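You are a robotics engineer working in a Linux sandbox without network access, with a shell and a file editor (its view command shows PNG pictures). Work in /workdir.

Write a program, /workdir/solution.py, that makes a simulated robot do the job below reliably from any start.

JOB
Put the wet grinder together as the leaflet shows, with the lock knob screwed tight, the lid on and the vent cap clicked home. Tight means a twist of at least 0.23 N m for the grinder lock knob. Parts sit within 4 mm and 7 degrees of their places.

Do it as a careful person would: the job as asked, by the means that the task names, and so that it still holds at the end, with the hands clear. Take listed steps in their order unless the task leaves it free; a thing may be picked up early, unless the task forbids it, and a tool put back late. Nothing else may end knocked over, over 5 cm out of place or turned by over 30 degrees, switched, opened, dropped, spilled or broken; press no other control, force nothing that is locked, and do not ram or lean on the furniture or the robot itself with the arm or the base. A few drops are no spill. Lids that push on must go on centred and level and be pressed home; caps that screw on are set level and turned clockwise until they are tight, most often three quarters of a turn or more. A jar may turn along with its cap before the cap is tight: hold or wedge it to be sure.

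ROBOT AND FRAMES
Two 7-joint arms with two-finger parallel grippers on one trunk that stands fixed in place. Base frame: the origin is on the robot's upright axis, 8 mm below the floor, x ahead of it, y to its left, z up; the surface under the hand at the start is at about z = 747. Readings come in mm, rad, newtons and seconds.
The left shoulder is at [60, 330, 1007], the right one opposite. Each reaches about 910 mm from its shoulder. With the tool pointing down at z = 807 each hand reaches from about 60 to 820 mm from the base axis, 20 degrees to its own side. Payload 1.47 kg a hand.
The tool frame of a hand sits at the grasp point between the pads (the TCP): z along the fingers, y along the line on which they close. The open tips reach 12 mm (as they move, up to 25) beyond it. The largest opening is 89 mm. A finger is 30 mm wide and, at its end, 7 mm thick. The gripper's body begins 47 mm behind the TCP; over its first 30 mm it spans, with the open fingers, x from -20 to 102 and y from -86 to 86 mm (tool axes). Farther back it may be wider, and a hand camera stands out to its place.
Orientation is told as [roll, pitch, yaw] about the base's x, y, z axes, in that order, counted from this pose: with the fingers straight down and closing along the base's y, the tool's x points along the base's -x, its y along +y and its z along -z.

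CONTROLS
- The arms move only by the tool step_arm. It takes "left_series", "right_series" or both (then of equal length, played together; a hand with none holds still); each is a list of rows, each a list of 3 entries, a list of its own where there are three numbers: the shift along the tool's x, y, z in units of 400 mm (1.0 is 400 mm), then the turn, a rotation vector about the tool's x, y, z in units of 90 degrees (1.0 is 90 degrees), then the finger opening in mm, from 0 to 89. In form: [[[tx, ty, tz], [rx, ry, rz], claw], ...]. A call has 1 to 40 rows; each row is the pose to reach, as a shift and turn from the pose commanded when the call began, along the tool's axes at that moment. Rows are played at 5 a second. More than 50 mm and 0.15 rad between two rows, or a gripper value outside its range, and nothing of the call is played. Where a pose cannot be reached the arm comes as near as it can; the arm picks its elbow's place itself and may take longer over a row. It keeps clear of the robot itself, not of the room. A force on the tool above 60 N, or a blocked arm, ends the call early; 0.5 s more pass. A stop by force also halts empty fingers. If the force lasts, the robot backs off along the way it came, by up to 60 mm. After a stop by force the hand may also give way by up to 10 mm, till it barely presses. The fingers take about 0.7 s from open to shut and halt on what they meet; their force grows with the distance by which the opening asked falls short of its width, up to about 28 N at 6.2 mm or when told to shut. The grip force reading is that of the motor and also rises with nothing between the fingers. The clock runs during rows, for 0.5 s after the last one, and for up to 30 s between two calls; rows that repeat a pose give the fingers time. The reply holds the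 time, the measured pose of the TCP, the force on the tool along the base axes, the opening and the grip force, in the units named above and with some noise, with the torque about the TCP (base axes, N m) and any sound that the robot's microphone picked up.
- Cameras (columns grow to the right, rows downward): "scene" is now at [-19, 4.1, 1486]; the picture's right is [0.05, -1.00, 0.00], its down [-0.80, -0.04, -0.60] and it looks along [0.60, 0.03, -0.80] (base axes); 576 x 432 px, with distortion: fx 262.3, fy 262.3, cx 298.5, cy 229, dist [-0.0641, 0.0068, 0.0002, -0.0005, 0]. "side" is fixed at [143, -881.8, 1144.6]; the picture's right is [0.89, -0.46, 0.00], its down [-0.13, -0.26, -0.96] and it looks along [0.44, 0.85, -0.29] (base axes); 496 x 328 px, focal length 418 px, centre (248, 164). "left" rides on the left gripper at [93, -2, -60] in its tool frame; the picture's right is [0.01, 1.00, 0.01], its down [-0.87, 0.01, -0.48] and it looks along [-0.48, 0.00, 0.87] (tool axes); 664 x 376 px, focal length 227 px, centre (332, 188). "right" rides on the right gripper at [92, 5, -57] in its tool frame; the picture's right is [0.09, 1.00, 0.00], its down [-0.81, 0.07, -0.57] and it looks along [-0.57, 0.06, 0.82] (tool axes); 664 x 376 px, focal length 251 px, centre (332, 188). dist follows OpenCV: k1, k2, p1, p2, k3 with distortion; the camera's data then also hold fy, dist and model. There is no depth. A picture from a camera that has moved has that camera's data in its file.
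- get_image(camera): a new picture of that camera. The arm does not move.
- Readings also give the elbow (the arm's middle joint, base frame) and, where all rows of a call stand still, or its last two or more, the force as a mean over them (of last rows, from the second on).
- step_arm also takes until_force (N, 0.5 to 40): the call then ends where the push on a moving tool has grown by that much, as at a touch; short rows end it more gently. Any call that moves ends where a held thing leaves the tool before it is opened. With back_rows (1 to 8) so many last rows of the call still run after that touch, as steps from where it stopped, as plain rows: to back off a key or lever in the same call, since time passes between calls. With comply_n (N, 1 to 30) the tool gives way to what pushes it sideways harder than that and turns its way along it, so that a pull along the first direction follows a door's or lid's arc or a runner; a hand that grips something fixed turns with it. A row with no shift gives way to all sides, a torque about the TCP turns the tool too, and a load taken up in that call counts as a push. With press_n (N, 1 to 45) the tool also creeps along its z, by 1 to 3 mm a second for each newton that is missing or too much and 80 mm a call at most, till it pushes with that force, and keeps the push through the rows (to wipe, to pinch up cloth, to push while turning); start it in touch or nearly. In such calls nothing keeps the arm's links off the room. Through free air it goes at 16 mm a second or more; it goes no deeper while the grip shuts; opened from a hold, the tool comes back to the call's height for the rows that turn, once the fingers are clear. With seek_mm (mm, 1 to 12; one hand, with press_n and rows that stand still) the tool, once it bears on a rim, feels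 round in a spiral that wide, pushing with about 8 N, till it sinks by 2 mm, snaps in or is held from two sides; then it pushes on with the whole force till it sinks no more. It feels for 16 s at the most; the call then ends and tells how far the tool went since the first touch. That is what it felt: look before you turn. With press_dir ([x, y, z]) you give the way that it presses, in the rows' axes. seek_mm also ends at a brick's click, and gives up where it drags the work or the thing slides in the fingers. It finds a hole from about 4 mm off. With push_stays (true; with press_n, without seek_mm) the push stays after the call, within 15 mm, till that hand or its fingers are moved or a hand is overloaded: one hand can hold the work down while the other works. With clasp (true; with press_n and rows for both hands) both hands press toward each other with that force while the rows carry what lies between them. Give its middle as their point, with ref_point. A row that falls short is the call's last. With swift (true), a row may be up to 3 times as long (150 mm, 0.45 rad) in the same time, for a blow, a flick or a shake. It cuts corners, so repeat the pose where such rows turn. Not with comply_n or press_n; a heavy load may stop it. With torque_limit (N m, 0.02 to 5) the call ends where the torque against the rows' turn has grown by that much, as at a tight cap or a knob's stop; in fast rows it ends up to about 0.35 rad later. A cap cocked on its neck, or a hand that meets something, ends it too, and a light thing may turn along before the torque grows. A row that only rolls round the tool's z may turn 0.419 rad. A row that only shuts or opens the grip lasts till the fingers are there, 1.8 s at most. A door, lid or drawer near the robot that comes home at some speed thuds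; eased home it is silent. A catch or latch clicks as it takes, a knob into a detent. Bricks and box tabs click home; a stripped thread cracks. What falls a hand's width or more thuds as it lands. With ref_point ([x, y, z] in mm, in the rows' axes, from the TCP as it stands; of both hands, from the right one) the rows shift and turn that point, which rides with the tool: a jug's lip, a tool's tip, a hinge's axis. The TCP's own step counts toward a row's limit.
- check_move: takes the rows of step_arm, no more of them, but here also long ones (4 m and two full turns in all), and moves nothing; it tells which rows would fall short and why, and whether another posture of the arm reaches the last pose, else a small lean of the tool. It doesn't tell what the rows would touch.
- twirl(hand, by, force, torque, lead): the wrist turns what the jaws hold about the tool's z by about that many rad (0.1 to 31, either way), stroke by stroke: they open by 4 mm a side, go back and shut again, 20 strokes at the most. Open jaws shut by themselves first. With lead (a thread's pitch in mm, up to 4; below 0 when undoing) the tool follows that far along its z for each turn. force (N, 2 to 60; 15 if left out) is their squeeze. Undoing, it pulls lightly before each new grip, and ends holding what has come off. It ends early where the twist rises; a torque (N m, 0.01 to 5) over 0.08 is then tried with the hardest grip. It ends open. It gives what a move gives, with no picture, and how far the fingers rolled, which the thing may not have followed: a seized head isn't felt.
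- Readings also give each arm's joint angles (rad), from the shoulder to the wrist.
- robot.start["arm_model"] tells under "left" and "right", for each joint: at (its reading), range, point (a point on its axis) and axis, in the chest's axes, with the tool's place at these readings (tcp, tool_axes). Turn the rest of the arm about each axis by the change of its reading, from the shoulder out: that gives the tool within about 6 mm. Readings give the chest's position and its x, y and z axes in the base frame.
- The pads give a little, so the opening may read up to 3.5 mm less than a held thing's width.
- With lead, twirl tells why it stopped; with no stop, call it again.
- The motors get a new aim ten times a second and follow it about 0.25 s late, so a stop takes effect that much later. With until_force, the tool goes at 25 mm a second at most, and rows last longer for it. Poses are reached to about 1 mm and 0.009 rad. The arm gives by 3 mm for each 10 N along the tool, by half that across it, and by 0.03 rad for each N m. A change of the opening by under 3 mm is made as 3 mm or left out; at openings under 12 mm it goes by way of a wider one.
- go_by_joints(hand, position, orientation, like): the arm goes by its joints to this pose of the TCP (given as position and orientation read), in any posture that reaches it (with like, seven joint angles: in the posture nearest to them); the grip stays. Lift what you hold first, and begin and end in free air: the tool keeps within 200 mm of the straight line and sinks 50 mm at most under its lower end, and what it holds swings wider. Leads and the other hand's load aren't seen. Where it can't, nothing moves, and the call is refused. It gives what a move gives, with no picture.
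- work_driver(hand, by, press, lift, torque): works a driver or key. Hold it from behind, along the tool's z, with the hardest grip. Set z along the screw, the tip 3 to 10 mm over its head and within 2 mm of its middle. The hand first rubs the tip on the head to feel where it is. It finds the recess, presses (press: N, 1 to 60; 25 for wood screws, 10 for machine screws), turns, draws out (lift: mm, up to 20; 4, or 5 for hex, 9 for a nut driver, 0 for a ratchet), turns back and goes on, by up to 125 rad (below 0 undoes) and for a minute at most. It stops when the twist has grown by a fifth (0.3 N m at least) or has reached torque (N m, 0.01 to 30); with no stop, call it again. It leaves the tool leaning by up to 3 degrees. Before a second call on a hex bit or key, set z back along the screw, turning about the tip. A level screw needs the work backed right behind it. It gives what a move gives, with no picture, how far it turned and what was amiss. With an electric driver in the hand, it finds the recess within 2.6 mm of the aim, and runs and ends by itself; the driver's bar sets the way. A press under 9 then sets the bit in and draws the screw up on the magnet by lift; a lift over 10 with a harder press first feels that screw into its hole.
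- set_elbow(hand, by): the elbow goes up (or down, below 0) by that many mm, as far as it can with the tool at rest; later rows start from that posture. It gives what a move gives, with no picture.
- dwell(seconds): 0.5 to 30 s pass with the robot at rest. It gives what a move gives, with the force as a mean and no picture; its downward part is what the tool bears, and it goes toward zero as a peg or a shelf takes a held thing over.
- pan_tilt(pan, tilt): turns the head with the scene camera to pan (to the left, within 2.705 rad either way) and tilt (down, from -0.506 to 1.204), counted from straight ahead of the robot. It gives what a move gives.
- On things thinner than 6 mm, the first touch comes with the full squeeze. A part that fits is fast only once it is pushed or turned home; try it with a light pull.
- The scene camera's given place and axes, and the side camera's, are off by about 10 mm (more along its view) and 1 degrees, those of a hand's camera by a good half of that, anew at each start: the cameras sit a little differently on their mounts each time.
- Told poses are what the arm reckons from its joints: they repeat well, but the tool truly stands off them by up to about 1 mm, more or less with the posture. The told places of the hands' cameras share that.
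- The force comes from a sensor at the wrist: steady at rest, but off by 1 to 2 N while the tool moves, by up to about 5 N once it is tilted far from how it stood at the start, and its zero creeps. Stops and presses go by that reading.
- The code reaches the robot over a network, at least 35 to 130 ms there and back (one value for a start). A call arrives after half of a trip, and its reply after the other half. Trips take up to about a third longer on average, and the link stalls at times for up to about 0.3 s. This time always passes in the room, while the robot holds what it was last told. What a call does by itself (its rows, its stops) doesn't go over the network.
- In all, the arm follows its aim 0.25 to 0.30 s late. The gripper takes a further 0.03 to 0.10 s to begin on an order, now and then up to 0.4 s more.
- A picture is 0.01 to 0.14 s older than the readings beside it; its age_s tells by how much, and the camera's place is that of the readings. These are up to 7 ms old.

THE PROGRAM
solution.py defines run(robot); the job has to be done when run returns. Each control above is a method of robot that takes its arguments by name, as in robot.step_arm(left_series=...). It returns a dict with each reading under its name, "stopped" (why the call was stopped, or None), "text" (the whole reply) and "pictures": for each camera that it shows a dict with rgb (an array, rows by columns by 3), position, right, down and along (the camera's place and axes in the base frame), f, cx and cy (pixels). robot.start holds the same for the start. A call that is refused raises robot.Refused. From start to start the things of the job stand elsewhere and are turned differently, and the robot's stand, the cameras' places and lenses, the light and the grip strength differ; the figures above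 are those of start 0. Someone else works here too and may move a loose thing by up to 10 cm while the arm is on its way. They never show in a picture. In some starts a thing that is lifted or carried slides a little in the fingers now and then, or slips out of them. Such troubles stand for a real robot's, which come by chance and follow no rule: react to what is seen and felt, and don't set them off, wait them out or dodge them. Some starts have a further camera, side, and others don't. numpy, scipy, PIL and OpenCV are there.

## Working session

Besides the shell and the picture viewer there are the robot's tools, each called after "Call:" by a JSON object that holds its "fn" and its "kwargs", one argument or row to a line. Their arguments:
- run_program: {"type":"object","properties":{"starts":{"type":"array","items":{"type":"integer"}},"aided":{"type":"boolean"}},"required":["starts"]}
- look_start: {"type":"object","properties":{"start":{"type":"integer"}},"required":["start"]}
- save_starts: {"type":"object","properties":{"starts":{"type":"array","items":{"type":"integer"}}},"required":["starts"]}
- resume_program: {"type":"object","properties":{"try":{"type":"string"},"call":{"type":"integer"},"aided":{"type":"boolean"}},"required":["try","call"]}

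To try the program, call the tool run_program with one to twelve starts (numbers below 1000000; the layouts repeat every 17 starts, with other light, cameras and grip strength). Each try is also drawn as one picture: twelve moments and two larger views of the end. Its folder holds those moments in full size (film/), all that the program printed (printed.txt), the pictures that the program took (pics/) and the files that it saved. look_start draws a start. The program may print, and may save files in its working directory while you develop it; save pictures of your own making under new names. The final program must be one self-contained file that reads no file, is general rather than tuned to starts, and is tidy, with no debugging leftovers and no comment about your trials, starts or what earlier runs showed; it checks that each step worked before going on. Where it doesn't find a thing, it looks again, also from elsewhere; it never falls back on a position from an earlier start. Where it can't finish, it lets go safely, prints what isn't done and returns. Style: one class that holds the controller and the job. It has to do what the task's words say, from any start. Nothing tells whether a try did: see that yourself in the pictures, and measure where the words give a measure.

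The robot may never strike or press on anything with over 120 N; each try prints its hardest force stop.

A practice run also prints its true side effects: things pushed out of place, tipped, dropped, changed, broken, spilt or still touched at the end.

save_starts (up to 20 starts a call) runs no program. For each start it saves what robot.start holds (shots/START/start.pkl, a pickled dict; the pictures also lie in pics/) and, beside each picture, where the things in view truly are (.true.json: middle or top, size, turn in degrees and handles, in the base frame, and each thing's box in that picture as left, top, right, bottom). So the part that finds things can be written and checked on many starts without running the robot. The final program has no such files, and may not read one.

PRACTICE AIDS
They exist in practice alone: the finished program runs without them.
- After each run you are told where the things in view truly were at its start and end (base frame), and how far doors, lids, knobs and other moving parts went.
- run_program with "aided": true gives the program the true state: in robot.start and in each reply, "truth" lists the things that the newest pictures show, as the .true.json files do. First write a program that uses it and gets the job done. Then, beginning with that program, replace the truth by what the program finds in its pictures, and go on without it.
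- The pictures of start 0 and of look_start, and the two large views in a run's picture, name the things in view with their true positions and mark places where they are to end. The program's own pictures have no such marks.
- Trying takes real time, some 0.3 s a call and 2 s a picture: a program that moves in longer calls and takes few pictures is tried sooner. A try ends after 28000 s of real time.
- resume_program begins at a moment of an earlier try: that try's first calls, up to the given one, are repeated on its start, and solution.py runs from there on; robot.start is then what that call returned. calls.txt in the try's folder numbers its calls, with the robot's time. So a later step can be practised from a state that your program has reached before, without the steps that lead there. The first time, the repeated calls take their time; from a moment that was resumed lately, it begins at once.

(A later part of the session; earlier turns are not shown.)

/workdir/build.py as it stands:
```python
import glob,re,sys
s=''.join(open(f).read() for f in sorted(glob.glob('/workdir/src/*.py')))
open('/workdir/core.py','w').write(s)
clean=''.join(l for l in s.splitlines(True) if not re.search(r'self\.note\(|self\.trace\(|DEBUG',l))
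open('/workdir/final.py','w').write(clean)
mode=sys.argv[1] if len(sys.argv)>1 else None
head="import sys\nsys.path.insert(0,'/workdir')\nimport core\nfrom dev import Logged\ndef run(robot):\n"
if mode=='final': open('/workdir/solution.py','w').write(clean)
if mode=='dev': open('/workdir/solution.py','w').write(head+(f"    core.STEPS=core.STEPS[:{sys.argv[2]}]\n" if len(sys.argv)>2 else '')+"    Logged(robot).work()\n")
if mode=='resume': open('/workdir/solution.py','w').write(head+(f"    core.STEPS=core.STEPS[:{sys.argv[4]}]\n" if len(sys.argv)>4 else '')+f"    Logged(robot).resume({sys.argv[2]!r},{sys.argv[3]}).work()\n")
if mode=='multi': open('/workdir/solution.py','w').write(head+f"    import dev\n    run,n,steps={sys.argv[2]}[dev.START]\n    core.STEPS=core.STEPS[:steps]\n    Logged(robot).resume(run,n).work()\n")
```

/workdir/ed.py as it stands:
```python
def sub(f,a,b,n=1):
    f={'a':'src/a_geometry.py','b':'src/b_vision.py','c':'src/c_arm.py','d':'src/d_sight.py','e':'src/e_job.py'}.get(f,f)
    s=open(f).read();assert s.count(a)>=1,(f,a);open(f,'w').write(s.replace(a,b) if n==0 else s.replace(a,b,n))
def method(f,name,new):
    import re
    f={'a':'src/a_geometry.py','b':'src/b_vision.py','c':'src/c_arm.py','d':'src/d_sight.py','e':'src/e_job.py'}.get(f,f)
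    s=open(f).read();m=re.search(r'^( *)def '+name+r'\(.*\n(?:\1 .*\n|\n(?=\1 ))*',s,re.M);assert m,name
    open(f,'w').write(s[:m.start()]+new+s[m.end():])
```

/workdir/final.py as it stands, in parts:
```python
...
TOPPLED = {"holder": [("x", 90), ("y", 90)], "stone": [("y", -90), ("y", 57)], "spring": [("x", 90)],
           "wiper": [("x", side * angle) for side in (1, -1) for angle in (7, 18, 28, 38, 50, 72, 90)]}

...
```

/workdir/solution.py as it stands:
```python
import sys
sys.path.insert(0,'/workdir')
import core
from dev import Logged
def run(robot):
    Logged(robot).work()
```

```bash
cd /workdir && cat src/c_arm.py src/d_sight.py
```

```text
class Assembler:
    """The controller of the two arms, and the job."""

    def __init__(self, robot):
        self.robot = robot
        self.state = dict(robot.start)
        self.arms = {hand: self.read_arm(hand) for hand in HANDS}
        self.scale = 1.03
        self.base = None
        self.parts = []
        self.margin = ROOMY
        self.snapped = False

    # Readings and plain moves

    def read_arm(self, hand):
        model, chest = self.state["arm_model"][hand], np.array(self.state["chest position"])
        axes = Rotation.from_matrix(np.array(model["tool_axes"]).T).as_matrix()
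        side = 1 if hand == "left" else -1
        return Record(name=hand, at=np.array(model["at"]), limits=np.array(model["range"]),
                      points=model["point"] + chest, axes=unit(np.array(model["axis"])),
                      tool=pose(axes, model["tcp"] + chest), aim=self.tool(hand), claw=WIDE_OPEN,
                      rest=shift(330, side * 500, 1090) @ attitude(side * 30, 20), side=side,
                      held=None, hold=None, bias=np.zeros(3), lens=None)

    def tool(self, hand):
        angles = Rotation.from_euler("xyz", self.state[hand + "_orientation"])
        return pose(angles.as_matrix() @ np.diag([-1.0, 1.0, -1.0]), self.state[hand + "_position"])

    def reading(self, arm, name):
        return np.array(self.state[f"{arm.name}_{name}"], float)

    def call(self, control, **arguments):
        try:
            reply = getattr(self.robot, control)(**arguments)
        except self.robot.Refused as refusal:
            raise Setback(f"the robot refused a move ({refusal})") from refusal
        self.state.update(reply)
        self.snapped |= "snap" in reply.get("heard", "")
        return reply

    def check_load(self, arm):
        if arm.held and self.reading(arm, "opening") < arm.width - 6:
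            part, arm.held = arm.held, None
            part.pose = self.tool(arm.name) @ arm.hold
            raise Setback(f"the {part.kind} slipped out of the fingers")

    def follow(self, arm, poses, **stops):
        """Plays tool poses as rows. Tells whether they were played to the end."""
        steps = inverse(arm.aim) @ np.array(poses)
        twists = Rotation.from_matrix(steps[:, :3, :3]).as_rotvec(degrees=True)
        rows = [[(way / 400).tolist(), (twist / 90).tolist(), arm.claw] for way, twist in zip(steps[:, :3, 3], twists)]
        reply = self.call("step_arm", **{arm.name + "_series": rows}, **stops)
        played = not reply["stopped"] and "out of reach" not in reply["text"]
        arm.aim = poses[-1] if played else self.tool(arm.name)
        self.check_load(arm)
        return played

    def glide(self, arm, goal, speed=150.0, claw=None, wait=0, **stops):
        """Moves the tool along a straight line. Tells whether it got to its end."""
        arm.claw = arm.claw if claw is None else float(np.clip(claw, 0, WIDE_OPEN))
        twist = Rotation.from_matrix(arm.aim[:3, :3].T @ goal[:3, :3]).magnitude()
        count = int(np.clip(np.ceil(max(5 * distance(arm.aim, goal) / speed, twist / 0.12)), 1, 40 - wait))
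        shares = np.minimum(np.arange(1, count + wait + 1) / count, 1)
        return self.follow(arm, poses_between(arm.aim, goal, shares), **stops)

    def orbit(self, arm, axis, angle, sink=0.0, wait=0, **stops):
        """Turns the tool about an upright axis while it sinks."""
        shares = np.linspace(0, 1, int(np.ceil(abs(angle) / 8 + 0.01)) + 1)[1:]
        poses = [shift(z=-sink * k) @ about(axis, angle * k) @ arm.aim for k in [*shares] + [1] * wait]
        return self.follow(arm, poses, **stops)

    def nudge(self, arm, way, **options):
        return self.glide(arm, shift(*way) @ arm.aim, **options)

    def grip(self, arm, opening):
        self.glide(arm, arm.aim, claw=opening, wait=2)
        return float(self.reading(arm, "opening"))

    def feel(self, arm):
        """The force on the tool at rest."""
        self.glide(arm, arm.aim, wait=1)
        return self.reading(arm, "ft_force")

    # The room

    def place(self, x=0.0, y=0.0, z=0.0):
        """A frame at nominal coordinates of the grinder."""
        return self.base @ shift(x * self.scale, y * self.scale, z * self.scale)

    def level(self, height):
        return self.base[2, 3] + height * self.scale

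    def skin(self, kind):
        """Points on the outside of a part, in its frame."""
        half = np.array(KINDS[kind].half) * self.scale
        if kind in ("wiper", "holder"):
            return box_points(-half, half, 12)
        if kind == "stone":
            rings = [circle(half[1], -half[0], 24), circle(half[1], 15 * self.scale, 24), circle(9, half[0], 8)]
            return apply(turn("y", 90), np.vstack(rings))
        radii = np.arange(half[0], 0, -14)
        return np.vstack([circle(r, z, int(r / 2) + 8) for r in radii for z in (-half[2], half[2])])

    def load(self, arm):
        """Points on what a hand holds, in the tool's frame."""
        return apply(arm.hold, self.skin(arm.held.kind)) if arm.held else None

    def solids(self, without=None):
        """Upright prisms round the table and the board, then the leaflet, the grinder, the cradles and the parts."""
        size = self.scale
        found = [prism(self.place(x, y), a * size, b * size, self.level(top), corner * size) for x, y, a, b, top, corner in FIXTURES]
        for part in self.parts:
            if part is without or part.pose is None or any(arm.held is part for arm in self.arms.values()):
                continue
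            flattest = part.pose[:3, np.argmin(abs(part.pose[2, :3]) + (0, 0.1, 0.1))]
            axes = turn("z", np.degrees(np.arctan2(flattest[1], flattest[0])))
            round_plan = part.kind not in ("wiper", "holder", "stone") and abs(part.pose[2, 2]) > 0.7
            wall = 4.0 if part.kind == "drum" and part.pose[2, 2] > 0.99 else None
            skin = self.skin(part.kind)
            for piece in np.array_split(skin[skin[:, 2].argsort()], 4 if part.kind == "wiper" and tilt(part.pose) > 3 else 1):
                points = apply(axes.T @ part.pose, piece)
                low, high = points.min(0), points.max(0)
                a, b, _ = (high - low) / 2
                found.append(prism(axes @ shift(*(low + high) / 2), a, b, high[2], min(a, b) if round_plan else 0, wall))
        return found

    def clearance(self, tools, opening, solids, load=None):
        """How far the hand, with its load, stays from the solids at each of these poses. Its body counts as padded."""
        points = hand_points(round(opening))
        points = points if load is None else np.vstack([points, load])
        padding = np.clip(-1 - points[:, 2] / 10, 0, 4)
        return (gaps(apply(np.reshape(tools, (-1, 4, 4)), points), solids, 34.0) - padding).min(1)

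    def link_clearance(self, arm, joints, solids):
        """How far the wrist and the forearm stay from the solids, the arms' feet and the resting arm."""
        tools, points, _ = forward(arm, joints)
        spine = [tools[:, :3, 3] - 190 * tools[:, :3, 2], tools[:, :3, 3] - 250 * tools[:, :3, 2],
                 points[:, 5], (points[:, 5] + points[:, 3]) / 2, points[:, 3]]
        robot = [prism(shift(*each.points[0]), 115, 115, each.points[0, 2] + 60, 115) for each in self.arms.values()]
        robot += [prism(other.rest @ shift(90), 210, 90, 1500, 60) for other in self.arms.values() if other is not arm]
        room = gaps(np.stack(spine, 1), solids, 90.0) - (45, 50, 55, 55, 60)
        own = gaps(np.stack(spine[:3], 1), robot, 90.0) - 55
        return np.minimum(room.min(1), own.min(1))

    def strain(self, arm, tools, solids):
        """A cost of each tool pose for the arm: infinite where it can't take it."""
        joints, reached = postures(arm, tools)
        cost = (joints ** 2) @ (0, 0, 0.5, 0, 0.15, 0, 0.06) + 4 * np.maximum(0, 1.0 - joints[:, 3]) ** 2
        cost += 10 * np.maximum(0, joints[:, 3] - 2.6) ** 2 + np.clip(20 * (0.3 - joints[:, 5]), 0, 7)
        cost += (np.maximum(0, -arm.side * np.reshape(tools, (-1, 4, 4))[:, 1, 3] - 60) / 100) ** 2
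        return np.where(reached & (self.link_clearance(arm, joints, solids) > 10), cost, np.inf)

    def reachable(self, arm, tools):
        """The first of some tool poses that the arm can take with room to spare, or else the last."""
        solids = self.solids()
        good = np.isfinite(self.strain(arm, tools, solids)) & (self.clearance(tools, arm.claw, solids, self.load(arm)) > 10)
        return tools[np.argmax([*good[:-1], True])]

    def waypoints(self, arm, goal):
        """The tool's pose, its goal, and poses that a way between them might pass."""
        stops = [arm.aim, goal, arm.rest]
        for end in (arm.aim, goal):
            rises = [self.level(height) - end[2, 3] for height in (110, 170, 230, 290, 350)]
            stops += [shift(z=rise) @ end for rise in rises if rise > 10]
            inward = unit((arm.points[0] - end[:3, 3]) * (1, 1, 0))
            for way, angle, rise in ((50, 0, 30), (120, 0, 80), (70, 60, 10), (70, -60, 10)):
                stops.append(shift(*apply(turn("z", angle), way * inward + rise * UP)[0]) @ end)
        for y, height in itertools.product((40, 240), (290, 370)):
            stops.append(shift(450, arm.side * y, self.level(height)) @ attitude(-arm.side * 15, 30))
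        return np.array(stops)

    def route(self, arm, goal, margin):
        """The shortest way through free air to a pose, as tool poses with their joint angles; empty if there is none."""
        solids, load, stops = self.solids(), self.load(arm), self.waypoints(arm, goal)
        joints, usable = postures(arm, stops)
        joints[0] = self.reading(arm, "joint angles")
        room = self.clearance(stops, arm.claw, solids, load)
        usable[2:] &= room[2:] > margin
        least = min(0, self.link_clearance(arm, joints[:2], solids).min() - 2)

        @lru_cache(maxsize=None)
        def free(a, b):
            count = 8 + int(distance(stops[a], stops[b]) / 12 + 6 * abs(joints[a] - joints[b]).max())
            path = np.linspace(joints[a], joints[b], count)
            tools = forward(arm, path)[0]
            tools[:, :3, 3] += np.linspace((stops[a] - tools[0])[:3, 3], (stops[b] - tools[-1])[:3, 3], count)
            astray = (tools - np.linspace(stops[a], stops[b], count))[:, :3, 3]
            wanted = np.min([room[k] - 2 + 0.15 * np.linalg.norm((tools - stops[k])[:, :3, 3], axis=1) for k in (a, b)], 0)
            return (np.linalg.norm(astray, axis=1).max() < 150 and astray[:, 2].min() > -35
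                    and self.link_clearance(arm, path, solids).min() > least
                    and (plumb(stops[a], stops[b])
                         or (self.clearance(tools, arm.claw, solids, load) >= np.minimum(wanted, margin)).all()))

        lengths = 0.6 + abs(joints - joints[:, None]).max(2) + np.linalg.norm((stops - stops[:, None])[..., :3, 3], axis=2) / 200
        lengths[:, ~usable] = np.inf
        while True:
            way, before = [1], dijkstra(lengths, indices=0, return_predecessors=True)[1]
            while before[way[0]] >= 0:
                way.insert(0, before[way[0]])
            blocked = next((leg for leg in itertools.pairwise(way) if not free(*leg)), None)
            if not blocked:
                return [(stops[k], joints[k]) for k in way[1:]]
            lengths[blocked] = np.inf

    def travel(self, arm, goal):
        """Takes the hand through free air to a pose, after the other hand has made room."""
        for other in self.arms.values():
            if other is not arm and distance(other.aim, other.rest) > 30 and goal is not arm.rest:
                self.travel(other, other.rest)
        legs = self.route(arm, goal, 22) or self.route(arm, goal, 10)
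        if not legs:
            self.unwind(arm)
            legs = self.route(arm, goal, 10)
        if not legs:
            raise Setback(f"the {arm.name} hand has no free way")
        for stop, joints in legs:
            near = distance(arm.aim, stop) < 60 and abs(joints - self.reading(arm, "joint angles")).max() < 0.4
            if not ((near or plumb(arm.aim, stop)) and self.glide(arm, stop, speed=80 if near else 150)):
                self.swing(arm, stop, joints)

    def unwind(self, arm):
        """Draws the hand up and straight back to its rest, where the arm takes its usual posture."""
        self.trace("UNWIND", arm.name)
        self.nudge(arm, max(0, self.level(320) - arm.aim[2, 3]) * UP)
        for goal in (pose(arm.aim[:3, :3], arm.rest[:3, 3]), arm.rest):
            line = poses_between(arm.aim, goal, np.linspace(0, 1, 40))
            if self.clearance(line, arm.claw, self.solids(), self.load(arm)).min() > 10:
                self.glide(arm, goal)
        if distance(arm.aim, arm.rest) < 200:
            self.swing(arm, arm.rest)

    def rise(self, arm):
        """Draws the hand straight up until it is in free air."""
        heights = np.arange(0, 260, 10)
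        room = self.clearance([shift(z=height) @ arm.aim for height in heights], arm.claw, self.solids(), self.load(arm))
        if room[0] < 24:
            self.nudge(arm, heights[np.argmax(room >= 24)] * UP, speed=70)

    def swing(self, arm, goal, joints=None, halvings=3):
        """Takes the arm to a pose by its joints, and in shorter legs where the robot finds no way."""
        joints = postures(arm, goal)[0][0] if joints is None else joints
        angles = Rotation.from_matrix(goal[:3, :3] @ np.diag([-1.0, 1.0, -1.0])).as_euler("xyz")
        try:
            arrived = not self.call("go_by_joints", hand=arm.name, position=goal[:3, 3].tolist(),
                                    orientation=angles.tolist(), like=joints.tolist())["stopped"]
            arm.aim = goal if arrived else self.tool(arm.name)
        except Setback:
            middle = (self.reading(arm, "joint angles") + joints) / 2
            if halvings and abs(joints - middle).max() > 0.25:
                self.swing(arm, forward(arm, middle[None])[0][0], middle, halvings - 1)
                self.swing(arm, goal, joints, halvings - 1)
                return
            arrived = distance(arm.aim, goal) < 150 and self.glide(arm, goal)
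        self.check_load(arm)
        if not arrived:
            raise Setback(f"the {arm.name} hand was stopped on its way")

    def viewpoint(self, arm, target, reach, swing, slant):
        """A free tool pose that shows a target from about so far, so far round and so far from above."""
        bearing = np.degrees(np.arctan2(*(target - arm.points[0])[1::-1]))
        tools, costs = [], []
        for farther, around, flatter in itertools.product((0, 40, 90, 150), range(-90, 91, 15), (-20, -10, 0, 10, 20, 30)):
            frame = attitude(bearing + swing + around, 22 + slant + flatter)
            offset = apply(frame, LENS + (reach + farther) * apply(turn("y", -22), UP)[0])[0]
            tools.append(shift(*target - offset) @ frame)
            costs.append(farther / 30 + abs(around) / 20 + abs(flatter) / 8)
        tools, solids = np.array(tools), self.solids()
        costs = costs + self.strain(arm, tools, solids) / 2
        for k in np.argsort(costs)[:np.isfinite(costs).sum()]:
            if self.clearance(tools[k], WIDE_OPEN, solids, self.load(arm))[0] > 25:
                return tools[k]
        raise Setback(f"the {arm.name} hand has no place to look from")

    # Seeing

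    def picture(self, arm):
        """A view from a hand's camera, taken at rest."""
        self.call("dwell", seconds=0.5)
        shot = self.call("get_image", camera=arm.name)["pictures"][arm.name]
        view = make_view(shot, arm.name, self.tool(arm.name), float(self.reading(arm, "opening")))
        return adjust(view, arm.lens)

    def looks(self, arm, *wishes):
        """Views from those of some viewpoints that the hand can get to."""
        views = []
        for wish in wishes:
            try:
                self.travel(arm, self.viewpoint(arm, *wish))
            except Setback as setback:
                print(f"A view is left out: {setback}.")
                continue
            if not arm.held and arm.claw < WIDE_OPEN:
                self.grip(arm, WIDE_OPEN)
            views.append(self.picture(arm))
        return views

    def tour(self, arm):
        """Views of the grinder and of the hand's side of the table."""
        k = arm.side
        wishes = ((-60, -40, 50, 400, -60 * k, 15), (-60, -40, 50, 400, 45 * k, 25), (-200, 60 * k - 35, 0, 330, 20 * k, 10),
                  (-170, 310 * k - 35, 0, 340, 0, 15), (-20, 330 * k - 35, 30, 340, -20 * k, 20))
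        views = self.looks(arm, *[(self.place(*wish[:3])[:3, 3], *wish[3:]) for wish in wishes])
        if not views:
            raise Setback(f"the {arm.name} hand gets no view of the table")
        return views

    def scenery(self, without=None):
        """The placed solids that can hide something."""
        solids = placed("base", self.base, self.scale)
        for part in self.parts:
            if part is not without and part.pose is not None:
                solids += placed(part.kind, part.pose, self.scale)
        return solids

    def survey(self):
        """Finds the grinder, calibrates the hands' cameras on the scene and finds the parts."""
        views = []
        for arm in self.arms.values():
            self.swing(arm, arm.rest)
        for arm in self.arms.values():
            own = []
            for y, azimuth in ((200, -15), (120, 0), (280, -35)):
                self.swing(arm, shift(430, y * arm.side, 1090) @ attitude(azimuth * arm.side, 45))
                own.append(self.picture(arm))
                self.base = rough_base(views + own)
                if self.base is not None:
                    break
            else:
                raise Setback("the grinder's base is not to be seen")
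            own += self.tour(arm)
            self.travel(arm, arm.rest)
            arm.lens = Record(offset=calibrate(own), white=colour_at(own, apply(self.base, circle(35, DECK, 24))),
                              table=colour_at(own, apply(self.base, round_board(45))))
            views += [adjust(view, arm.lens) for view in own]
        _, self.base, self.scale = fine_base(self.base, views)
        for arm in self.arms.values():
            self.level_camera(arm, [view for view in views if view.hand == arm.name])
        for kind in SEARCH_ORDER:
            self.parts.append(Part(kind, FASTENINGS.get(kind, 0)))
            self.find(self.parts[-1], views)

    def level_camera(self, arm, views):
        """Corrects a camera's offset so that it sees the grinder at the height that both cameras agree on."""
        seen, _ = refine("bench", self.base, self.scale, views, [], (9, 9, 9, 0, 0, 0, 0))
        upward = unit(np.mean([view.camera[2, :3] for view in views], 0))
        arm.lens.offset = arm.lens.offset @ shift(*upward * (self.base - seen)[2, 3])
        for view in views:
            adjust(view, arm.lens)

    def rests(self, kind, spot, fallen):
        """The ways in which a part can rest about a spot: for each its poses and how loosely they hold."""
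        radius, _, height = np.array(KINDS[kind].half) * self.scale
        board, step = self.base[2, 3], -TABLE * self.scale
        local = apply(inverse(self.base), spot)[0, :2] - BOARD[:2, 3] * self.scale
        beyond = abs(local) - BOARD_HALF * self.scale
        outward = self.base[:3, beyond.argmax()] * np.sign(local[beyond.argmax()])
        spins = [turn("z", angle) for angle in range(0, KINDS[kind].period, 10)]
        grounds = [board] * bool(beyond.max() < 12) + [board - step] * bool(beyond.max() > min(radius, height) - 12)
        found = [([shift(*spot[:2], ground + height) @ spin for spin in spins], LEVEL) for ground in grounds]
        if -10 < beyond.max() < radius + 12:
            frames = []
            for span in np.linspace(max(radius, 1.4 * step), max(2 * radius, 1.5 * step), 7):
                slope = np.arcsin(step / span)
                out = (span - radius) * np.cos(slope) + height * np.sin(slope) - beyond.max()
                middle = (*(spot + out * outward)[:2], board - step + radius * np.sin(slope) + height * np.cos(slope))
                astride = pose(Rotation.from_rotvec(np.cross(UP, outward) * slope).as_matrix(), middle)
                frames += [astride @ spin for spin in spins if abs(out) < 12]
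            found += [(frames, TILTED)] * bool(frames)
        for ground, (axis, angle) in itertools.product(grounds, TOPPLED.get(kind, ()) if fallen else ()):
            lowest = min(apply(placement, solid.corners @ PLAN + z * UP)[:, 2].min()
                         for solid, placement in placed(kind, turn(axis, angle), self.scale) for z in (solid.low, solid.high))
            frames = [shift(*spot[:2], ground - lowest) @ turn("z", yaw) @ turn(axis, angle) for yaw in range(0, 360, 10)]
            found.append((frames, TILTED if abs(angle) > 55 else LEANING))
        return found

    def spots(self, part, views, fallen):
        """The likeliest places of a part by its colour and size, each with its worth."""
        half = np.array(KINDS[part.kind].half) * self.scale
        radius = 25.5 * self.scale if part.kind == "lid" else half[0]
        solids, merit, found = self.solids(without=part), 0, []
        for height in {half[2], half.min() if fallen else half[2]}:
            points = map_points(self.base[2, 3] + 1.8 * height)
            points[..., 2] += TABLE * (gaps(map_points(self.level(-5)), solids[BOARD_ONLY]) > 0)
            colour = colour_map(part.kind, views, points) * (gaps(points - 5 * UP, solids[THINGS]) > 0)
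            contrast = ring_mean(colour, 0, radius + 1) - 1.3 * ring_mean(colour, radius + 4, 1.5 * radius + 8)
            merit = np.maximum(merit, contrast)
        if part.home is not None:
            merit *= np.interp(np.linalg.norm(points[..., :2] - part.home[:2], axis=2), (115, 220), (1, 0.25))
        least = max(0.35 * merit.max(), 0.03)
        while merit.max() >= least and len(found) < 7:
            found.append((points.reshape(-1, 3)[merit.argmax()], merit.max()))
            merit[np.linalg.norm(points - found[-1][0], axis=2) < 12 + radius / 2] = 0
        return found

    def find(self, part, views, fallen=False):
        """Searches the views for a part, wherever it lies. Tells whether it was found."""
        radius, width, _ = np.array(KINDS[part.kind].half) * self.scale
        others, solids, fits = self.scenery(without=part), self.solids(without=part)[THINGS], []
        shifts = lattice(PLAN, min(6 + 0.4 * radius, 18), 1.5)
        for spot, worth in self.spots(part, views, fallen):
            showing = [view for view in views if sample(view.free, project(view, spot[None]))[0] > 0.5]
            near = sorted(showing, key=lambda view: np.linalg.norm(view.camera[:3, 3] - spot))[:5]
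            for frames, spread in self.rests(part.kind, spot, fallen) if near else ():
                score, frame = match(part.kind, frames, self.scale, near, others, shifts, spread)
                doubts = sum(distance(frame, decoy) < 10 for decoy in part.decoys)
                doubts += gaps(frame[:3, 3], solids) < min(0.8 * width, 8)
                odds = 1 if spread is LEVEL else np.interp(tilt(frame), (3, 6), (0.8, 0.98))
                DEBUG.append((part.kind, worth, score, frame))
                if score > part.plain and all(distance(frame, twin.pose) > 10 for twin in self.twins(part)):
                    fits.append((score * odds * 0.6 ** doubts, worth, frame))
        if fits:
            place = max(fits, key=lambda fit: fit[0] * fit[1] ** 1.5)[2]
            part.pose = max((fit for fit in fits if distance(fit[2], place) <= radius * fallen), key=first)[2]
            part.pose = righted(part.kind, part.pose)
        return bool(fits)

    def find_again(self, part, views):
        """Searches the views for a part that has moved or toppled, and for its twin if that was close to it."""
        twins = [twin for twin in self.twins(part) if part.pose is not None and aside(twin.pose, part.pose) < 80]
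        for twin in twins:
            twin.pose = None
        return [self.find(each, views, fallen=True) for each in (part, *twins)][0]

    def sight(self, part, view, least=PLAIN):
        """Fits the pose of a part that is at rest to a view from close by. Tells whether it shows there.

        The pose is left as it is where one view can't settle it: from low down, and for a toppled wiper or spring.
        """
        spins = [angle for angle in range(-15, 16, 3) if abs(angle) < KINDS[part.kind].period]
        leans, spread = [0], LEVEL if tilt(part.pose) < 0.8 else (5, 5, 0.1, 0.5, 0.5, 8, 0)
        vague = part.kind in ("wiper", "spring") and toppled(part.kind, part.pose)
        if vague:
            least = 0.6 * PLAIN
        elif part.kind == "wiper":
            leans, spread, least = [-8, -4, 0, 4, 8], LEANING, part.plain
        frames = [about(part.pose[:3, 3], spin) @ part.pose @ turn("x", lean) for spin in spins for lean in leans]
        score, frame = match(part.kind, frames, self.scale, [view], self.scenery(without=part), lattice(PLAN, 8, 1), spread)
        self.trace("sight", part.kind, score, frame)
        if score > least and angle_between((view.camera - frame)[:3, 3], UP) < 58 and not vague:
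            part.pose = righted(part.kind, frame)
        return score > least

    def sight_held(self, arm, view):
        """Fits the pose of the held part in the fingers to a view."""
        kind, believed = arm.held.kind, view.tool @ arm.hold
        axes = turn("z", heading(view.tool @ turn("z", 90)) - 90)[:3, :3]
        frames = [believed @ turn("z", spin) for spin in range(0, KINDS[kind].period if kind in ("coupling", "knob") else 1, 5)]
        score, frame = match(kind, frames, self.scale, [view], [], lattice(axes.T[::2], 14, 0.5),
                             (0.3, 0.02, 0.3, 0.03, 0.3, 0.1, 0), favour=0.7, axes=axes)
        self.trace("held", kind, score, frame, believed)
        if score > arm.held.plain:
            arm.hold = inverse(view.tool) @ unspun(kind, frame, believed)
        elif arm.held.plain > PLAIN:
            raise Setback(f"the {kind} sits askew in the fingers")
        arm.held.pose = view.tool @ arm.hold

    def sight_base(self, views, leeway):
        """Follows the grinder, with all that is on it, where it has slid or turned."""
        known = [part for part in self.parts if part.pose is not None]
        others = [solid for part in known for solid in placed(part.kind, part.pose, self.scale)]
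        drum = self.part("drum")
        kind = "grinder" if drum in known and distance(drum.pose, self.seat(drum)) < 20 else "base"
        fits = []
        for angle in (0, -2, 2):
            score, frame = match(kind, [self.base @ turn("z", angle)], self.scale, views, others, lattice(PLAN, leeway, 1),
                                 (0.5, 0.5, 0, 0, 0, 0.1, 0), favour=0.3)
            fits.append((score * (0.92 if angle else 1), frame))
        score, frame = max(fits, key=first)
        self.trace("base", "base", score, frame, self.base)
        if score > 2 * PLAIN:
            for part in known:
                if part.done:
                    part.pose = frame @ inverse(self.base) @ part.pose
            self.base = frame

    def sight_seated(self, part, seat, views):
        """Looks for a part on its seat or on the way down to it. Tells whether it is there."""
        spec = KINDS[part.kind]
        frames = [seat @ turn("z", spin) for spin in range(-20, 21, 5) if abs(spin) < spec.period and part.kind not in SLOTS]
        heights = np.arange(-3, spec.gates[0] - spec.seat + 5, 0.7) * self.scale
        score, frame = match(part.kind, frames or [seat], self.scale, views, self.scenery(without=part),
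                             heights[:, None] * UP, (0.1, 0.1, 1, 0.15, 0.15, 3, 0), favour=0.2)
        self.trace("seated", part.kind, score, frame, seat)
        if score > PLAIN:
            height = frame[2, 3] - seat[2, 3]
            part.pose = shift(z=-height if -6 < height < spec.blur else 0) @ frame
        return score > PLAIN

    def locate(self, part):
        """Finds out where a part is now: at its seat, near where it was last, or anywhere."""
        busy = max(self.arms.values(), key=lambda arm: distance(arm.aim, arm.rest))
        seat, views, seen = self.seat(part), [], False
        for swing in (0, 60 * busy.side) if part.pose is not None and aside(part.pose, seat) < 20 else ():
            views += self.looks(busy, ((2 * seat + part.pose)[:3, 3] / 3, 190, swing, 30))
            if views:
                self.sight_base(views, 6)
                seen = self.sight_seated(part, self.seat(part), views)
            if seen and self.seated(part):
                return
        if part.home is None and part.pose is not None:
            part.home = np.r_[part.pose[:2, 3], self.level(20)]
        if not seen and part.pose is not None and len(part.decoys) < 2:
            arm = self.arms[HANDS[int(part.home[1] < 0)]]
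            views = self.looks(arm, (part.home, 300, -30, 5), (part.home, 300, 30, 25), (part.home, 340, 0, -10))
            seen = views and self.find_again(part, views)
        if not seen:
            views = [view for arm in self.arms.values() for view in self.tour(arm)]
            self.sight_base(views, 30)
            if not self.find_again(part, views):
                part.pose = None
                raise Setback(f"the {part.kind} is not to be seen")
```

```bash
cd /workdir && echo '{}' > opts.txt && python - <<'E'
from ed import *
sub('a','(7, 18, 28, 38, 50, 72, 90)]}','(7, 18, 28, 38, 50, 72, 90, 105)]}')
E
python build.py && grep -n "DEBUG\|dev drop\|self.trace\|self.note" final.py; python -m pyflakes final.py 2>&1 | head; awk '{print length}' final.py | sort -n | tail -5; awk 'length>120' final.py | wc -l; wc final.py; (OMP_NUM_THREADS=1 timeout 500 python fake.py real 0 1 2>&1 | tail -20)
```

```text
python3.13: No module named pyflakes
128
129
130
133
135
38
 1768 11864 94749 final.py
0 [660.   6.] ok [] 0 seaL60 couL45+36 druL40 busL40+21 holL40 stoL0 stoR0 wipL5 wipL15 keeR30 sprR28 colR25 knoL25 stroke135 venR10 lidR30
1 [751. -19.] ok [] 0 seaR60 couL40+48 druL40 busL40+28 holL40 stoR5/12+30 stoR14/18+30 wipR15 PIVOT wipR35+31 keeR35 sprR25 colR25 knoR28 stroke45 venR15 lidR30
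2 of 2
```

```bash
cd /workdir && cat src/b_vision.py
```

```text
def ring(radius, lobes=0, depth=0.0):
    """A round outline, anticlockwise, with lobes if it has any."""
    count = 6 * lobes or 4 * int(2.5 * np.sqrt(radius))
    angles = np.arange(count) * 2 * np.pi / count
    return (radius + depth * np.cos(lobes * angles))[:, None] * np.c_[np.cos(angles), np.sin(angles)]


def mirrored(*upper):
    """An outline from its upper half, given from right to left."""
    return np.array([*upper, *[(x, -y) for x, y in upper[::-1]]], float)


def quartered(*first):
    """An outline from its first quarter."""
    return mirrored(*first, *[(-x, y) for x, y in first[::-1]])


def extrusion(outer, low, high, hole=None, frame=np.eye(4), sharp=True):
    """A solid that is an outline drawn out along z. Only a sharp one has edges to be seen."""
    loops = [outer] if hole is None else [outer, hole[::-1]]
    corners = np.vstack(loops)
    before, after = (np.vstack([np.roll(loop, k, 0) for loop in loops]) - corners for k in (1, -1))
    spacing = 1.5 + np.ptp(outer, axis=0).max() / 50
    counts = np.maximum(1, np.round(np.linalg.norm(after, axis=1) / spacing)).astype(int)
    shares = np.concatenate([(np.arange(count) + 0.5) / count for count in counts])
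    sides = np.repeat(np.arange(len(corners)), counts)
    return Record(corners=corners, before=before, after=after, low=low, high=high, frame=frame, sharp=sharp,
                  rim=corners[sides] + shares[:, None] * after[sides], along=unit(after[sides]),
                  heights=np.arange(low + spacing / 2, high, spacing),
                  size=np.hypot(np.linalg.norm(outer, axis=1).max(), (high - low) / 2))


def tube(radius, low, high, bore=0.0, **more):
    return extrusion(ring(radius), low, high, ring(bore) if bore else None, **more)


AXLE = turn("y", 90)
BOARD, BOARD_HALF = shift(-80.2, -37.5), np.array([196.5, 375.5])
SHAPES = {
    "fingers": [extrusion(quartered((half_x, half_y)), low, high, frame=shift(y=side * (WIDE_OPEN / 2 + y)), sharp=high == 0)
                for half_x, half_y, y, low, high in ((15, 3.5, 4.3, -38, 0), (11, 4, 11.8, -45, -12)) for side in (1, -1)],
    "base": [extrusion(quartered((94, 120), (69, 145.5)), 0, DECK - 0.5, frame=shift(y=-46.9), sharp=False),
             extrusion(quartered((79, 42)), DECK, TOWER_TOP, frame=shift(y=SOCKET_Y), sharp=False),
             tube(56.5, DECK - 2, DECK + 0.8), tube(20.7, TOWER_TOP - 1, SOCKET_TOP, 16.2, frame=shift(y=SOCKET_Y)),
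             tube(7.5, DECK, ROUND_TOP), extrusion(quartered((3.75, 6.6)), ROUND_TOP - 1, FLATS_TOP),
             tube(3.6, FLATS_TOP - 1, SHAFT_TOP)],
    "seal": [tube(16.9, -5.65, 5.65, 8.4)],
    "coupling": [extrusion(ring(24.5, 12, 1.0), -8.5, 8.5, ring(8.4))],
    "drum": [tube(90, 46.8, 47.2, 86.2), tube(88.4, -46.1, 47, 86.4), tube(10.7, -46.1, 23.8, 7.7),
             tube(87, -46.1, -27, 7.9, sharp=False)],
    "bush": [tube(20.7, -5.65, 5.65, 12.6)],
    "holder": [extrusion(quartered((17.5, 10.4), (24.5, 10.4), (24.5, 4.8), (27.7, 4.8), (27.7, 13.1), (9.3, 13.1),
                                   (9.3, 27.7), (3, 27.7), (3, 24), (6.7, 24), (6.7, 17.3)),
                         -27.3, 27.3, quartered((6.8, 4)))],
    "stone": [tube(30.8, -24.5, 11.3, frame=AXLE), tube(28.5, -27, 13.8, frame=AXLE),
              tube(3.75, 13, 24, frame=AXLE), tube(9, 23, 26.8, frame=AXLE)],
    "wiper": [extrusion(mirrored((30, 5.65), (25.3, 5.65), (25.3, 2.1), (13, 2.1)), -20, 27.5),
              extrusion(mirrored((14, 5.65), (-24.5, 5.65)), 15.5, 30.5),
              extrusion(mirrored((14, 2.35), (-27.5, 2.35)), -31.5, 16)],
    "keeper": [tube(27.2, -5.2, 5.2, 4.6)],
    "spring": [tube(8, -9.8, 9.5, 5.9)],
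    "collar": [tube(13.1, -5.2, 5.2, 4.6)],
    "knob": [extrusion(ring(15.8, 8, 0.9), -3, 9.3)],
    "lid": [tube(25.5, 1, 21.6, 22.5), tube(91, -14, -12, 90.9)],
    "vent": [tube(23.5, -7.5, 7.5)],
}
SHAPES["bench"] = [*SHAPES["base"], extrusion(quartered(BOARD_HALF), -0.5, 0, frame=BOARD)]
SHAPES["grinder"] = [*SHAPES["base"], tube(90, RIM_TOP - 0.2, RIM_TOP + 0.2, 86.2)]

# The middle and the spread of each thing's redness, blueness and brightness.
COLOURS = {
    **dict.fromkeys(("base", "bench", "grinder", "fingers"), ((0, 0, 0), (9, 9, 9))),
    **dict.fromkeys(("coupling", "knob"), ((0, 0, -1.4), (0.15, 0.13, 0.75))),
    **dict.fromkeys(("disc", "vent"), ((0, 0, -0.05), (0.13, 0.13, 0.6))),
    "housing": ((0.6, 0.07, -0.3), (0.42, 0.13, 0.8)),
    "board": ((-0.31, -0.14, -0.65), (0.17, 0.15, 0.7)),
    "seal": ((-0.34, 0.58, -0.6), (0.22, 0.2, 1.2)),
    "drum": ((0, 0, -0.55), (0.17, 0.15, 0.8)),
    "bush": ((0.85, -0.25, -0.25), (0.32, 0.45, 0.8)),
    "holder": ((0, 0, -0.1), (0.13, 0.13, 0.8)),
    "stone": ((0, 0, -0.8), (0.12, 0.12, 1.1)),
    "wiper": ((-0.52, 0.3, -0.4), (0.35, 0.18, 1.2)),
    "keeper": ((0.17, -0.95, -0.05), (0.2, 0.55, 0.55)),
    "spring": ((-0.02, 0, -0.6), (0.16, 0.15, 1.1)),
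    "collar": ((0.23, -0.78, -0.7), (0.2, 0.33, 0.9)),
    "lid": ((0.72, 0.03, -0.75), (0.37, 0.17, 0.7)),
}


def cross2(a, b):
    return a[..., 0] * b[..., 1] - a[..., 1] * b[..., 0]


def placed(kind, frame, scale):
    """The solids of a thing with their placements in the room."""
    return [(solid, frame @ np.diag([scale, scale, scale, 1]) @ solid.frame) for solid in SHAPES[kind]]


def hidden(points, eye, solids):
    """Which points the placed solids hide from an eye."""
    result, middle = np.zeros(len(points), bool), points.mean(0)
    spread, sight = np.linalg.norm(points - middle, axis=1).max(), unit(eye - middle)
    for solid, placement in solids:
        centre = apply(placement, UP * (solid.low + solid.high) / 2)[0] - middle
        if np.linalg.norm(centre - max(centre @ sight, 0) * sight) > 1.1 * solid.size + spread:
            continue
        local = np.linalg.inv(placement)
        start = apply(local, points)
        ray = apply(local, eye) - start + 1e-9
        enter, leave = np.sort(np.clip(((solid.low, solid.high) - start[:, 2:]) / ray[:, 2:], 0, 1)).T
        some = np.flatnonzero((leave > enter) & ~result)
        offset, ray = solid.corners - start[some, None, :2], ray[some, None]
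        side, slope = cross2(ray, offset), cross2(ray, solid.after)
        met = np.where((side > 0) != (side + slope > 0), cross2(offset, solid.after) / (slope + 1e-12), np.inf)
        earlier = (met < enter[some, None]).sum(1)
        result[some] = (earlier % 2 == 1) | ((met < leave[some, None]).sum(1) > earlier)
    return result


def edges(solids, eye, others):
    """Points on the edges of placed solids that an eye sees, and the edges' directions."""
    points, directions = [], []
    for solid, placement in solids:
        if not solid.sharp:
            continue
        toward = apply(np.linalg.inv(placement), eye)[:, :2] - solid.corners
        grazed = (cross2(solid.before, toward) * cross2(solid.after, toward) > 0) & (cross2(solid.after, solid.before) > 0)
        posts = (solid.corners - 0.03 * unit(unit(solid.before) + unit(solid.after)))[grazed]
        rim = solid.rim + 0.03 * solid.along[:, ::-1] * (1, -1)
        local = [np.c_[rim, np.full(len(rim), z)] for z in (solid.low, solid.high)]
        local.append(np.c_[np.repeat(posts, len(solid.heights), 0), np.tile(solid.heights, len(posts))])
        level = np.c_[solid.along, np.zeros(len(rim))]
        points.append(apply(placement, np.vstack(local)))
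        directions.append(np.vstack([level, level, np.tile(UP, (len(local[2]), 1))]) @ placement[:3, :3].T)
    points, directions = np.vstack(points), unit(np.vstack(directions))
    sight = unit(eye - points)
    seen = ~hidden(points + 0.3 * sight, eye, solids + others) & (abs((sight * directions).sum(1)) < 0.97)
    return points[seen], directions[seen]


def make_view(shot, hand, tool, opening):
    """A picture of a hand's camera with the camera's told pose and the pixels that the fingers leave free."""
    axes = Rotation.from_matrix(np.array([shot["right"], shot["down"], shot["along"]]).T).as_matrix()
    view = Record(raw=np.array(shot["rgb"], np.uint8), camera=pose(axes, shot["position"]), hand=hand, tool=tool, opening=opening,
                  focal=shot["f"], centre=np.array([shot["cx"], shot["cy"]]) - 0.5)
    view.told = view.camera
    return view


def adjust(view, lens):
    """Applies what is known of its camera to a view: its offset, and how white and the table look in it."""
    palest = view.raw.min(2)
    white = lens.white if lens else view.raw[palest >= np.percentile(palest, 99)].mean(0)
    view.camera, view.table = (view.told @ lens.offset, tints(lens.table / white)) if lens else (view.told, None)
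    view.rgb, view.cues = (view.raw / white).astype(np.float32), {}
    covered = np.ones(view.raw.shape[:2], np.uint8)
    covered[1:-1, 1:-1] = 0
    for piece in [*finger_pieces(view.opening), box_points((-20, -60, -50), (28, 60, -43), 60)]:
        pixels = project(view, apply(view.tool, piece))
        cv2.fillConvexPoly(covered, cv2.convexHull(np.clip(pixels, -3000, 3000).round().astype(np.int32)), 1)
    view.free = 1 - cv2.dilate(covered, np.ones((7, 7), np.uint8)).astype(np.float32)
    return view


def project(view, points):
    local = (points - view.camera[:3, 3]) @ view.camera[:3, :3]
    return view.focal * local[..., :2] / np.maximum(local[..., 2:], 1) + view.centre


def sample(image, pixels, method=cv2.INTER_LINEAR):
    """An image's values at pixels; zero outside it."""
    if not pixels.size:
        return np.zeros((*pixels.shape[:-1], *image.shape[2:]))
    grid = pixels.reshape(len(pixels), -1, 2).astype(np.float32)
    return cv2.remap(image, grid, None, method).reshape(*pixels.shape[:-1], *image.shape[2:])


def lattice(directions, extent, step):
    """The points of a grid along some directions, out to a distance."""
    steps = np.arange(-(extent // step), extent // step + 1) * step
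    points = np.array(list(itertools.product(steps, repeat=len(directions)))) @ np.array(directions)
    return points[np.linalg.norm(points, axis=1) < extent + step / 2]


def motion(offset):
    """The pose for three shifts and a rotation vector."""
    return pose(Rotation.from_rotvec(offset[3:6], degrees=True).as_matrix(), offset[:3])


def tints(rgb):
    """Redness, blueness and brightness, as logarithms, of colours in which white is 1."""
    logs = np.log(rgb + 0.06)
    return np.stack([logs[..., 0] - logs[..., 1], logs[..., 2] - logs[..., 1], np.log(rgb.max(-1) + 0.06)], -1)


def likeness(shades, middle, spread):
    return (1 / (1 + (((shades - middle) / spread) ** 2).sum(-1) ** 3)).astype(np.float32)


def cues(view, kind):
    """Images that show a kind of thing in a view: its colour, the channels with its edges, and their directions."""
    if kind not in view.cues:
        smooth = cv2.GaussianBlur(view.rgb, (0, 0), 0.7)
        shades = tints(smooth)
        colour = likeness(shades, *COLOURS[kind])
        if view.table is not None:
            colour *= 1 - likeness(shades, view.table, (0.14, 0.1, 0.7))
        grey = 0.06 if kind == "stone" else 0.33
        channels = smooth @ np.float32([[grey, 0.7, -0.4], [grey, -0.7, -0.4], [grey, 0, 0.8]])
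        level = cv2.GaussianBlur(view.rgb.mean(2), (0, 0), 2) + 0.15
        dy, dx = (part / level[..., None] for part in np.gradient(channels, axis=(0, 1)))
        power = cv2.dilate((dx ** 2 + dy ** 2).sum(2), np.ones((3, 3))) + 0.035 ** 2
        weight = 0.25 + 0.75 * cv2.dilate(colour, np.ones((5, 5)))
        grain = np.dstack([(dx ** 2 - dy ** 2).sum(2), 2 * (dx * dy).sum(2)]) * (weight / power)[..., None]
        view.cues = {kind: Record(colour=colour * view.free, channels=channels, level=level, weight=weight * view.free,
                                  grain=cv2.GaussianBlur(grain, (0, 0), 0.6) * view.free[..., None])}
    return view.cues[kind]


def colour_map(kind, views, points):
    """The share of the views in which each point has the colour of a thing."""
    pixels = [project(view, points) for view in views]
    total = sum(sample(cues(view, kind).colour, at) for view, at in zip(views, pixels))
    return total / (0.2 + sum(sample(view.free, at) for view, at in zip(views, pixels)))


def ring_mean(cells, inner, outer):
    """The mean of a map over a ring round each cell."""
    steps = np.arange(-(outer // CELL), outer // CELL + 1) * CELL
    radii = np.hypot(steps, steps[:, None])
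    kernel = (radii >= inner) & (radii <= outer)
    return cv2.filter2D(cells, -1, kernel / kernel.sum())


def map_points(height):
    """The cells of a level map of the work place."""
    x, y = np.meshgrid(np.arange(200, 950, CELL), np.arange(-720, 720, CELL))
    return np.dstack([x, y, np.full(x.shape, height)])


def drawn(view, solids, others):
    """The visible edge points of placed solids, their pixels, and the edges' normals in the picture."""
    points, directions = edges(solids, view.camera[:3, 3], others)
    pixels = project(view, points)
    return points, pixels, unit(project(view, points + 0.1 * directions) - pixels)[:, ::-1] * (1, -1)


def support(kind, frame, scale, views, others, shifts=np.zeros((1, 3))):
    """How well the views show a thing's edges, for each shift of its pose."""
    total, count = np.zeros(len(shifts)), np.full(len(shifts), 12.0)
    for view in views:
        points, _, normals = drawn(view, placed(kind, frame, scale), others)
        if len(points):
            pixels, (u, v) = project(view, points + shifts[:, None]), normals.T
            total += (sample(cues(view, kind).grain, pixels) * np.c_[u * u - v * v, 2 * u * v]).sum((1, 2))
            count += sample(view.free, pixels).sum(1)
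    return total / count


def nearest_edges(view, kind, pixels, normals, reach):
    """How far along its normal the best edge lies from each pixel, and how much it counts."""
    cue, steps = cues(view, kind), np.arange(-reach - 1, reach + 1.1, 0.25)
    track = pixels[:, None] + steps[:, None] * normals[:, None]
    across = normals[:, None, ::-1] * (1, -1)
    profile = sum(sample(cue.channels, track + k * across, cv2.INTER_CUBIC) for k in (-1, 0, 1)) / 3
    slope = np.linalg.norm(profile[:, 4:] - profile[:, :-4], axis=2) / (sample(cue.level, pixels)[:, None] + 1e-3)
    left, middle, right, steps = slope[:, :-4], slope[:, 2:-2], slope[:, 4:], steps[4:-4]
    peak = (middle >= slope[:, 1:-3]) & (middle > slope[:, 3:-1])
    merit = peak * middle * sample(cue.weight, track[:, 4:-4])
    rows, best = np.arange(len(pixels)), (merit / (1 + (steps / reach) ** 2)).argmax(1)
    between = 0.25 * (right - left) / np.maximum(2 * middle - left - right, 1e-6)
    return steps[best] + np.clip(between[rows, best], -0.2, 0.2), merit[rows, best] ** 2 / (merit[rows, best] ** 2 + 0.06 ** 2)


def refine(kind, frame, scale, views, others, spread, axes=None, reaches=(3, 2, 1.5, 1.5)):
    """Fits a thing's pose and scale to the edges in the views.

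    Spread tells how far it may shift along the axes, turn about them and grow. The axes default to its own heading.
    """
    prior, first_scale, stiffness = frame, scale, np.diag(np.maximum(spread, 1e-5) ** -2.0)
    axes = turn("z", heading(frame))[:3, :3] if axes is None else axes
    for reach in reaches:
        rows, offsets, weights = [], [], []
        for view in views:
            points, pixels, normals = drawn(view, placed(kind, frame, scale), others)
            offset, weight = nearest_edges(view, kind, pixels, normals, reach)
            depth = np.maximum((points - view.camera[:3, 3]) @ view.camera[:3, 2], 1)
            slopes = np.c_[normals * view.focal, -((pixels - view.centre) * normals).sum(1)] / depth[:, None]
            slopes, levers = slopes @ view.camera[:3, :3].T, points - frame[:3, 3]
            rows.append(np.c_[slopes @ axes, np.radians(np.cross(levers, slopes)) @ axes, (slopes * levers).sum(1)])
            offsets.append(offset)
            weights.append(weight * 200 / (weight.sum() + 30))
        rows, offsets, weights = np.vstack(rows), np.concatenate(offsets), np.concatenate(weights)
        twist = Rotation.from_matrix(frame[:3, :3] @ prior[:3, :3].T).as_rotvec(degrees=True)
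        apart = np.r_[(frame[:3, 3] - prior[:3, 3]) @ axes, twist @ axes, scale / first_scale - 1]
        step = np.zeros(7)
        for tolerance in (reach, reach / 2, reach / 3, reach / 3):
            weighted = rows.T * weights / (1 + ((offsets - rows @ step) / tolerance) ** 2)
            step = np.linalg.solve(weighted @ rows + stiffness, weighted @ offsets - stiffness @ apart)
        pivot = pose(axes, frame[:3, 3])
        frame, scale = pivot @ motion(step) @ inverse(pivot) @ frame, scale * (1 + step[6])
    return frame, scale


def match(kind, frames, scale, views, others, shifts, spread, favour=0.0, **how):
    """The best fit of a thing from several first guesses, each tried at all shifts: its support and its pose.

    Favour is the extra weight of small shifts.
    """
    guesses, weights = [], 1 + favour / (1 + (shifts ** 2).sum(1) / 9)
    for frame in frames:
        scores = weights * support(kind, frame, scale, views, others, shifts)
        guesses.append((scores.max(), shift(*shifts[scores.argmax()]) @ frame))
    fits = [refine(kind, frame, scale, views, others, spread, **how)[0] for _, frame in sorted(guesses, key=first)[-2:]]
    return max(((support(kind, fit, scale, views, others)[0], fit) for fit in fits), key=first)


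def round_board(margin):
    """Points round the board's edge, in the grinder's frame."""
    return apply(BOARD, extrusion(quartered(BOARD_HALF + margin), 0, 1).rim @ PLAN)


def rough_base(views):
    """The grinder's frame from its white disc on the red housing and from the green board, or None."""
    points = map_points(ROUGH_BOARD + DECK)
    merit = ring_mean(colour_map("disc", views, points), 0, 54) * ring_mean(colour_map("housing", views, points), 62, 82)
    if merit.max() < 0.25:
        return None
    frames = np.array([shift(*points.reshape(-1, 3)[merit.argmax()] - DECK * UP) @ turn("z", yaw) for yaw in range(360)])
    inside, outside = (colour_map("board", views, apply(frames, round_board(margin))) for margin in (-15, 35))
    return frames[(inside.mean(1) - outside.mean(1)).argmax()]


def fine_base(frame, views):
    """The grinder's support, frame and scale, fitted from a rough frame."""
    fits = [refine("bench", frame, scale, views, [], (15, 15, 15, 0, 0, 5, 0.05), reaches=(12, 9, 7, 5, 3, 2, 1.5, 1.5))
            for scale in (0.98, 1.02, 1.06)]
    return max(((support("bench", *fit, views, [])[0], *fit) for fit in fits), key=first)


def colour_at(views, points):
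    """The usual colour of some points in the views of one camera."""
    pixels = [project(view, points) for view in views]
    return np.median(np.vstack([sample(view.raw, at)[sample(view.free, at) > 0.9] for view, at in zip(views, pixels)]), 0)


def fingertips(views):
    """Where the middle between the open fingertips appears, in the frame of the camera that took the views."""
    one = views[0]
    still = Record(rgb=np.max([view.rgb for view in views], 0), camera=inverse(one.tool) @ one.camera,
                   focal=one.focal, centre=one.centre, free=np.ones_like(one.free), table=None, cues={})
    _, tips = match("fingers", [shift(z=tip_reach(WIDE_OPEN))], 1, [still], [],
                    lattice(np.eye(3), 10, 1.25), (9, 9, 9, 0, 0, 0, 0))
    return apply(inverse(still.camera), tips[:3, 3])[0]


def calibrate(views):
    """The offset of a camera from its told pose that makes matched points meet and puts the fingers in their place."""
    finder, matcher, found, pairs = cv2.SIFT_create(1500, enable_precise_upscale=True), cv2.BFMatcher(), [], []
    for view in views:
        grey = cv2.convertScaleAbs(view.rgb.mean(2), alpha=220)
        spots, marks = finder.detectAndCompute(grey, cv2.erode(view.free, np.ones((31, 31))).astype(np.uint8))
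        rays = (np.array([spot.pt for spot in spots]) - view.centre) / view.focal
        found.append((np.c_[rays, np.ones(len(rays))], marks))
    for a, b in itertools.combinations(range(len(views)), 2):
        pairs += [(a, b, found[a][0][best.queryIdx], found[b][0][best.trainIdx])
                  for best, second in matcher.knnMatch(found[a][1], found[b][1], k=2) if best.distance < 0.72 * second.distance]
    a, b, rays_a, rays_b = map(np.array, zip(*pairs))
    told = np.array([view.told for view in views])

    def misses(offset, tips, trust):
        cameras = told @ motion(offset)
        axes_a, axes_b, baseline = cameras[a, :3, :3], cameras[b, :3, :3], cameras[b, :3, 3] - cameras[a, :3, 3]
        lines_a = np.einsum("nij,ni->nj", axes_a, np.cross(baseline, np.einsum("nij,nj->ni", axes_b, rays_b)))
        lines_b = np.einsum("nij,ni->nj", axes_b, np.cross(baseline, np.einsum("nij,nj->ni", axes_a, rays_a)))
        miss = (lines_a * rays_a).sum(1) / np.linalg.norm(np.c_[lines_a[:, :2], lines_b[:, :2]], axis=1) * views[0].focal
        astray = apply(inverse(views[0].tool) @ cameras[0], tips)[0] - UP * tip_reach(WIDE_OPEN)
        return np.r_[np.sign(miss) * tolerance * np.sqrt(np.log1p((miss / tolerance) ** 2)),
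                     trust * astray, offset / (40, 40, 40, 4, 4, 4)]

    offset = np.zeros(6)
    for tolerance in (4, 1, 0.4):
        offset = least_squares(misses, offset, args=(UP, 0)).x
    for view in views:
        view.camera = view.told @ motion(offset)
    tips = fingertips(views)
    return motion(least_squares(misses, offset, args=(tips, 5)).x)
```

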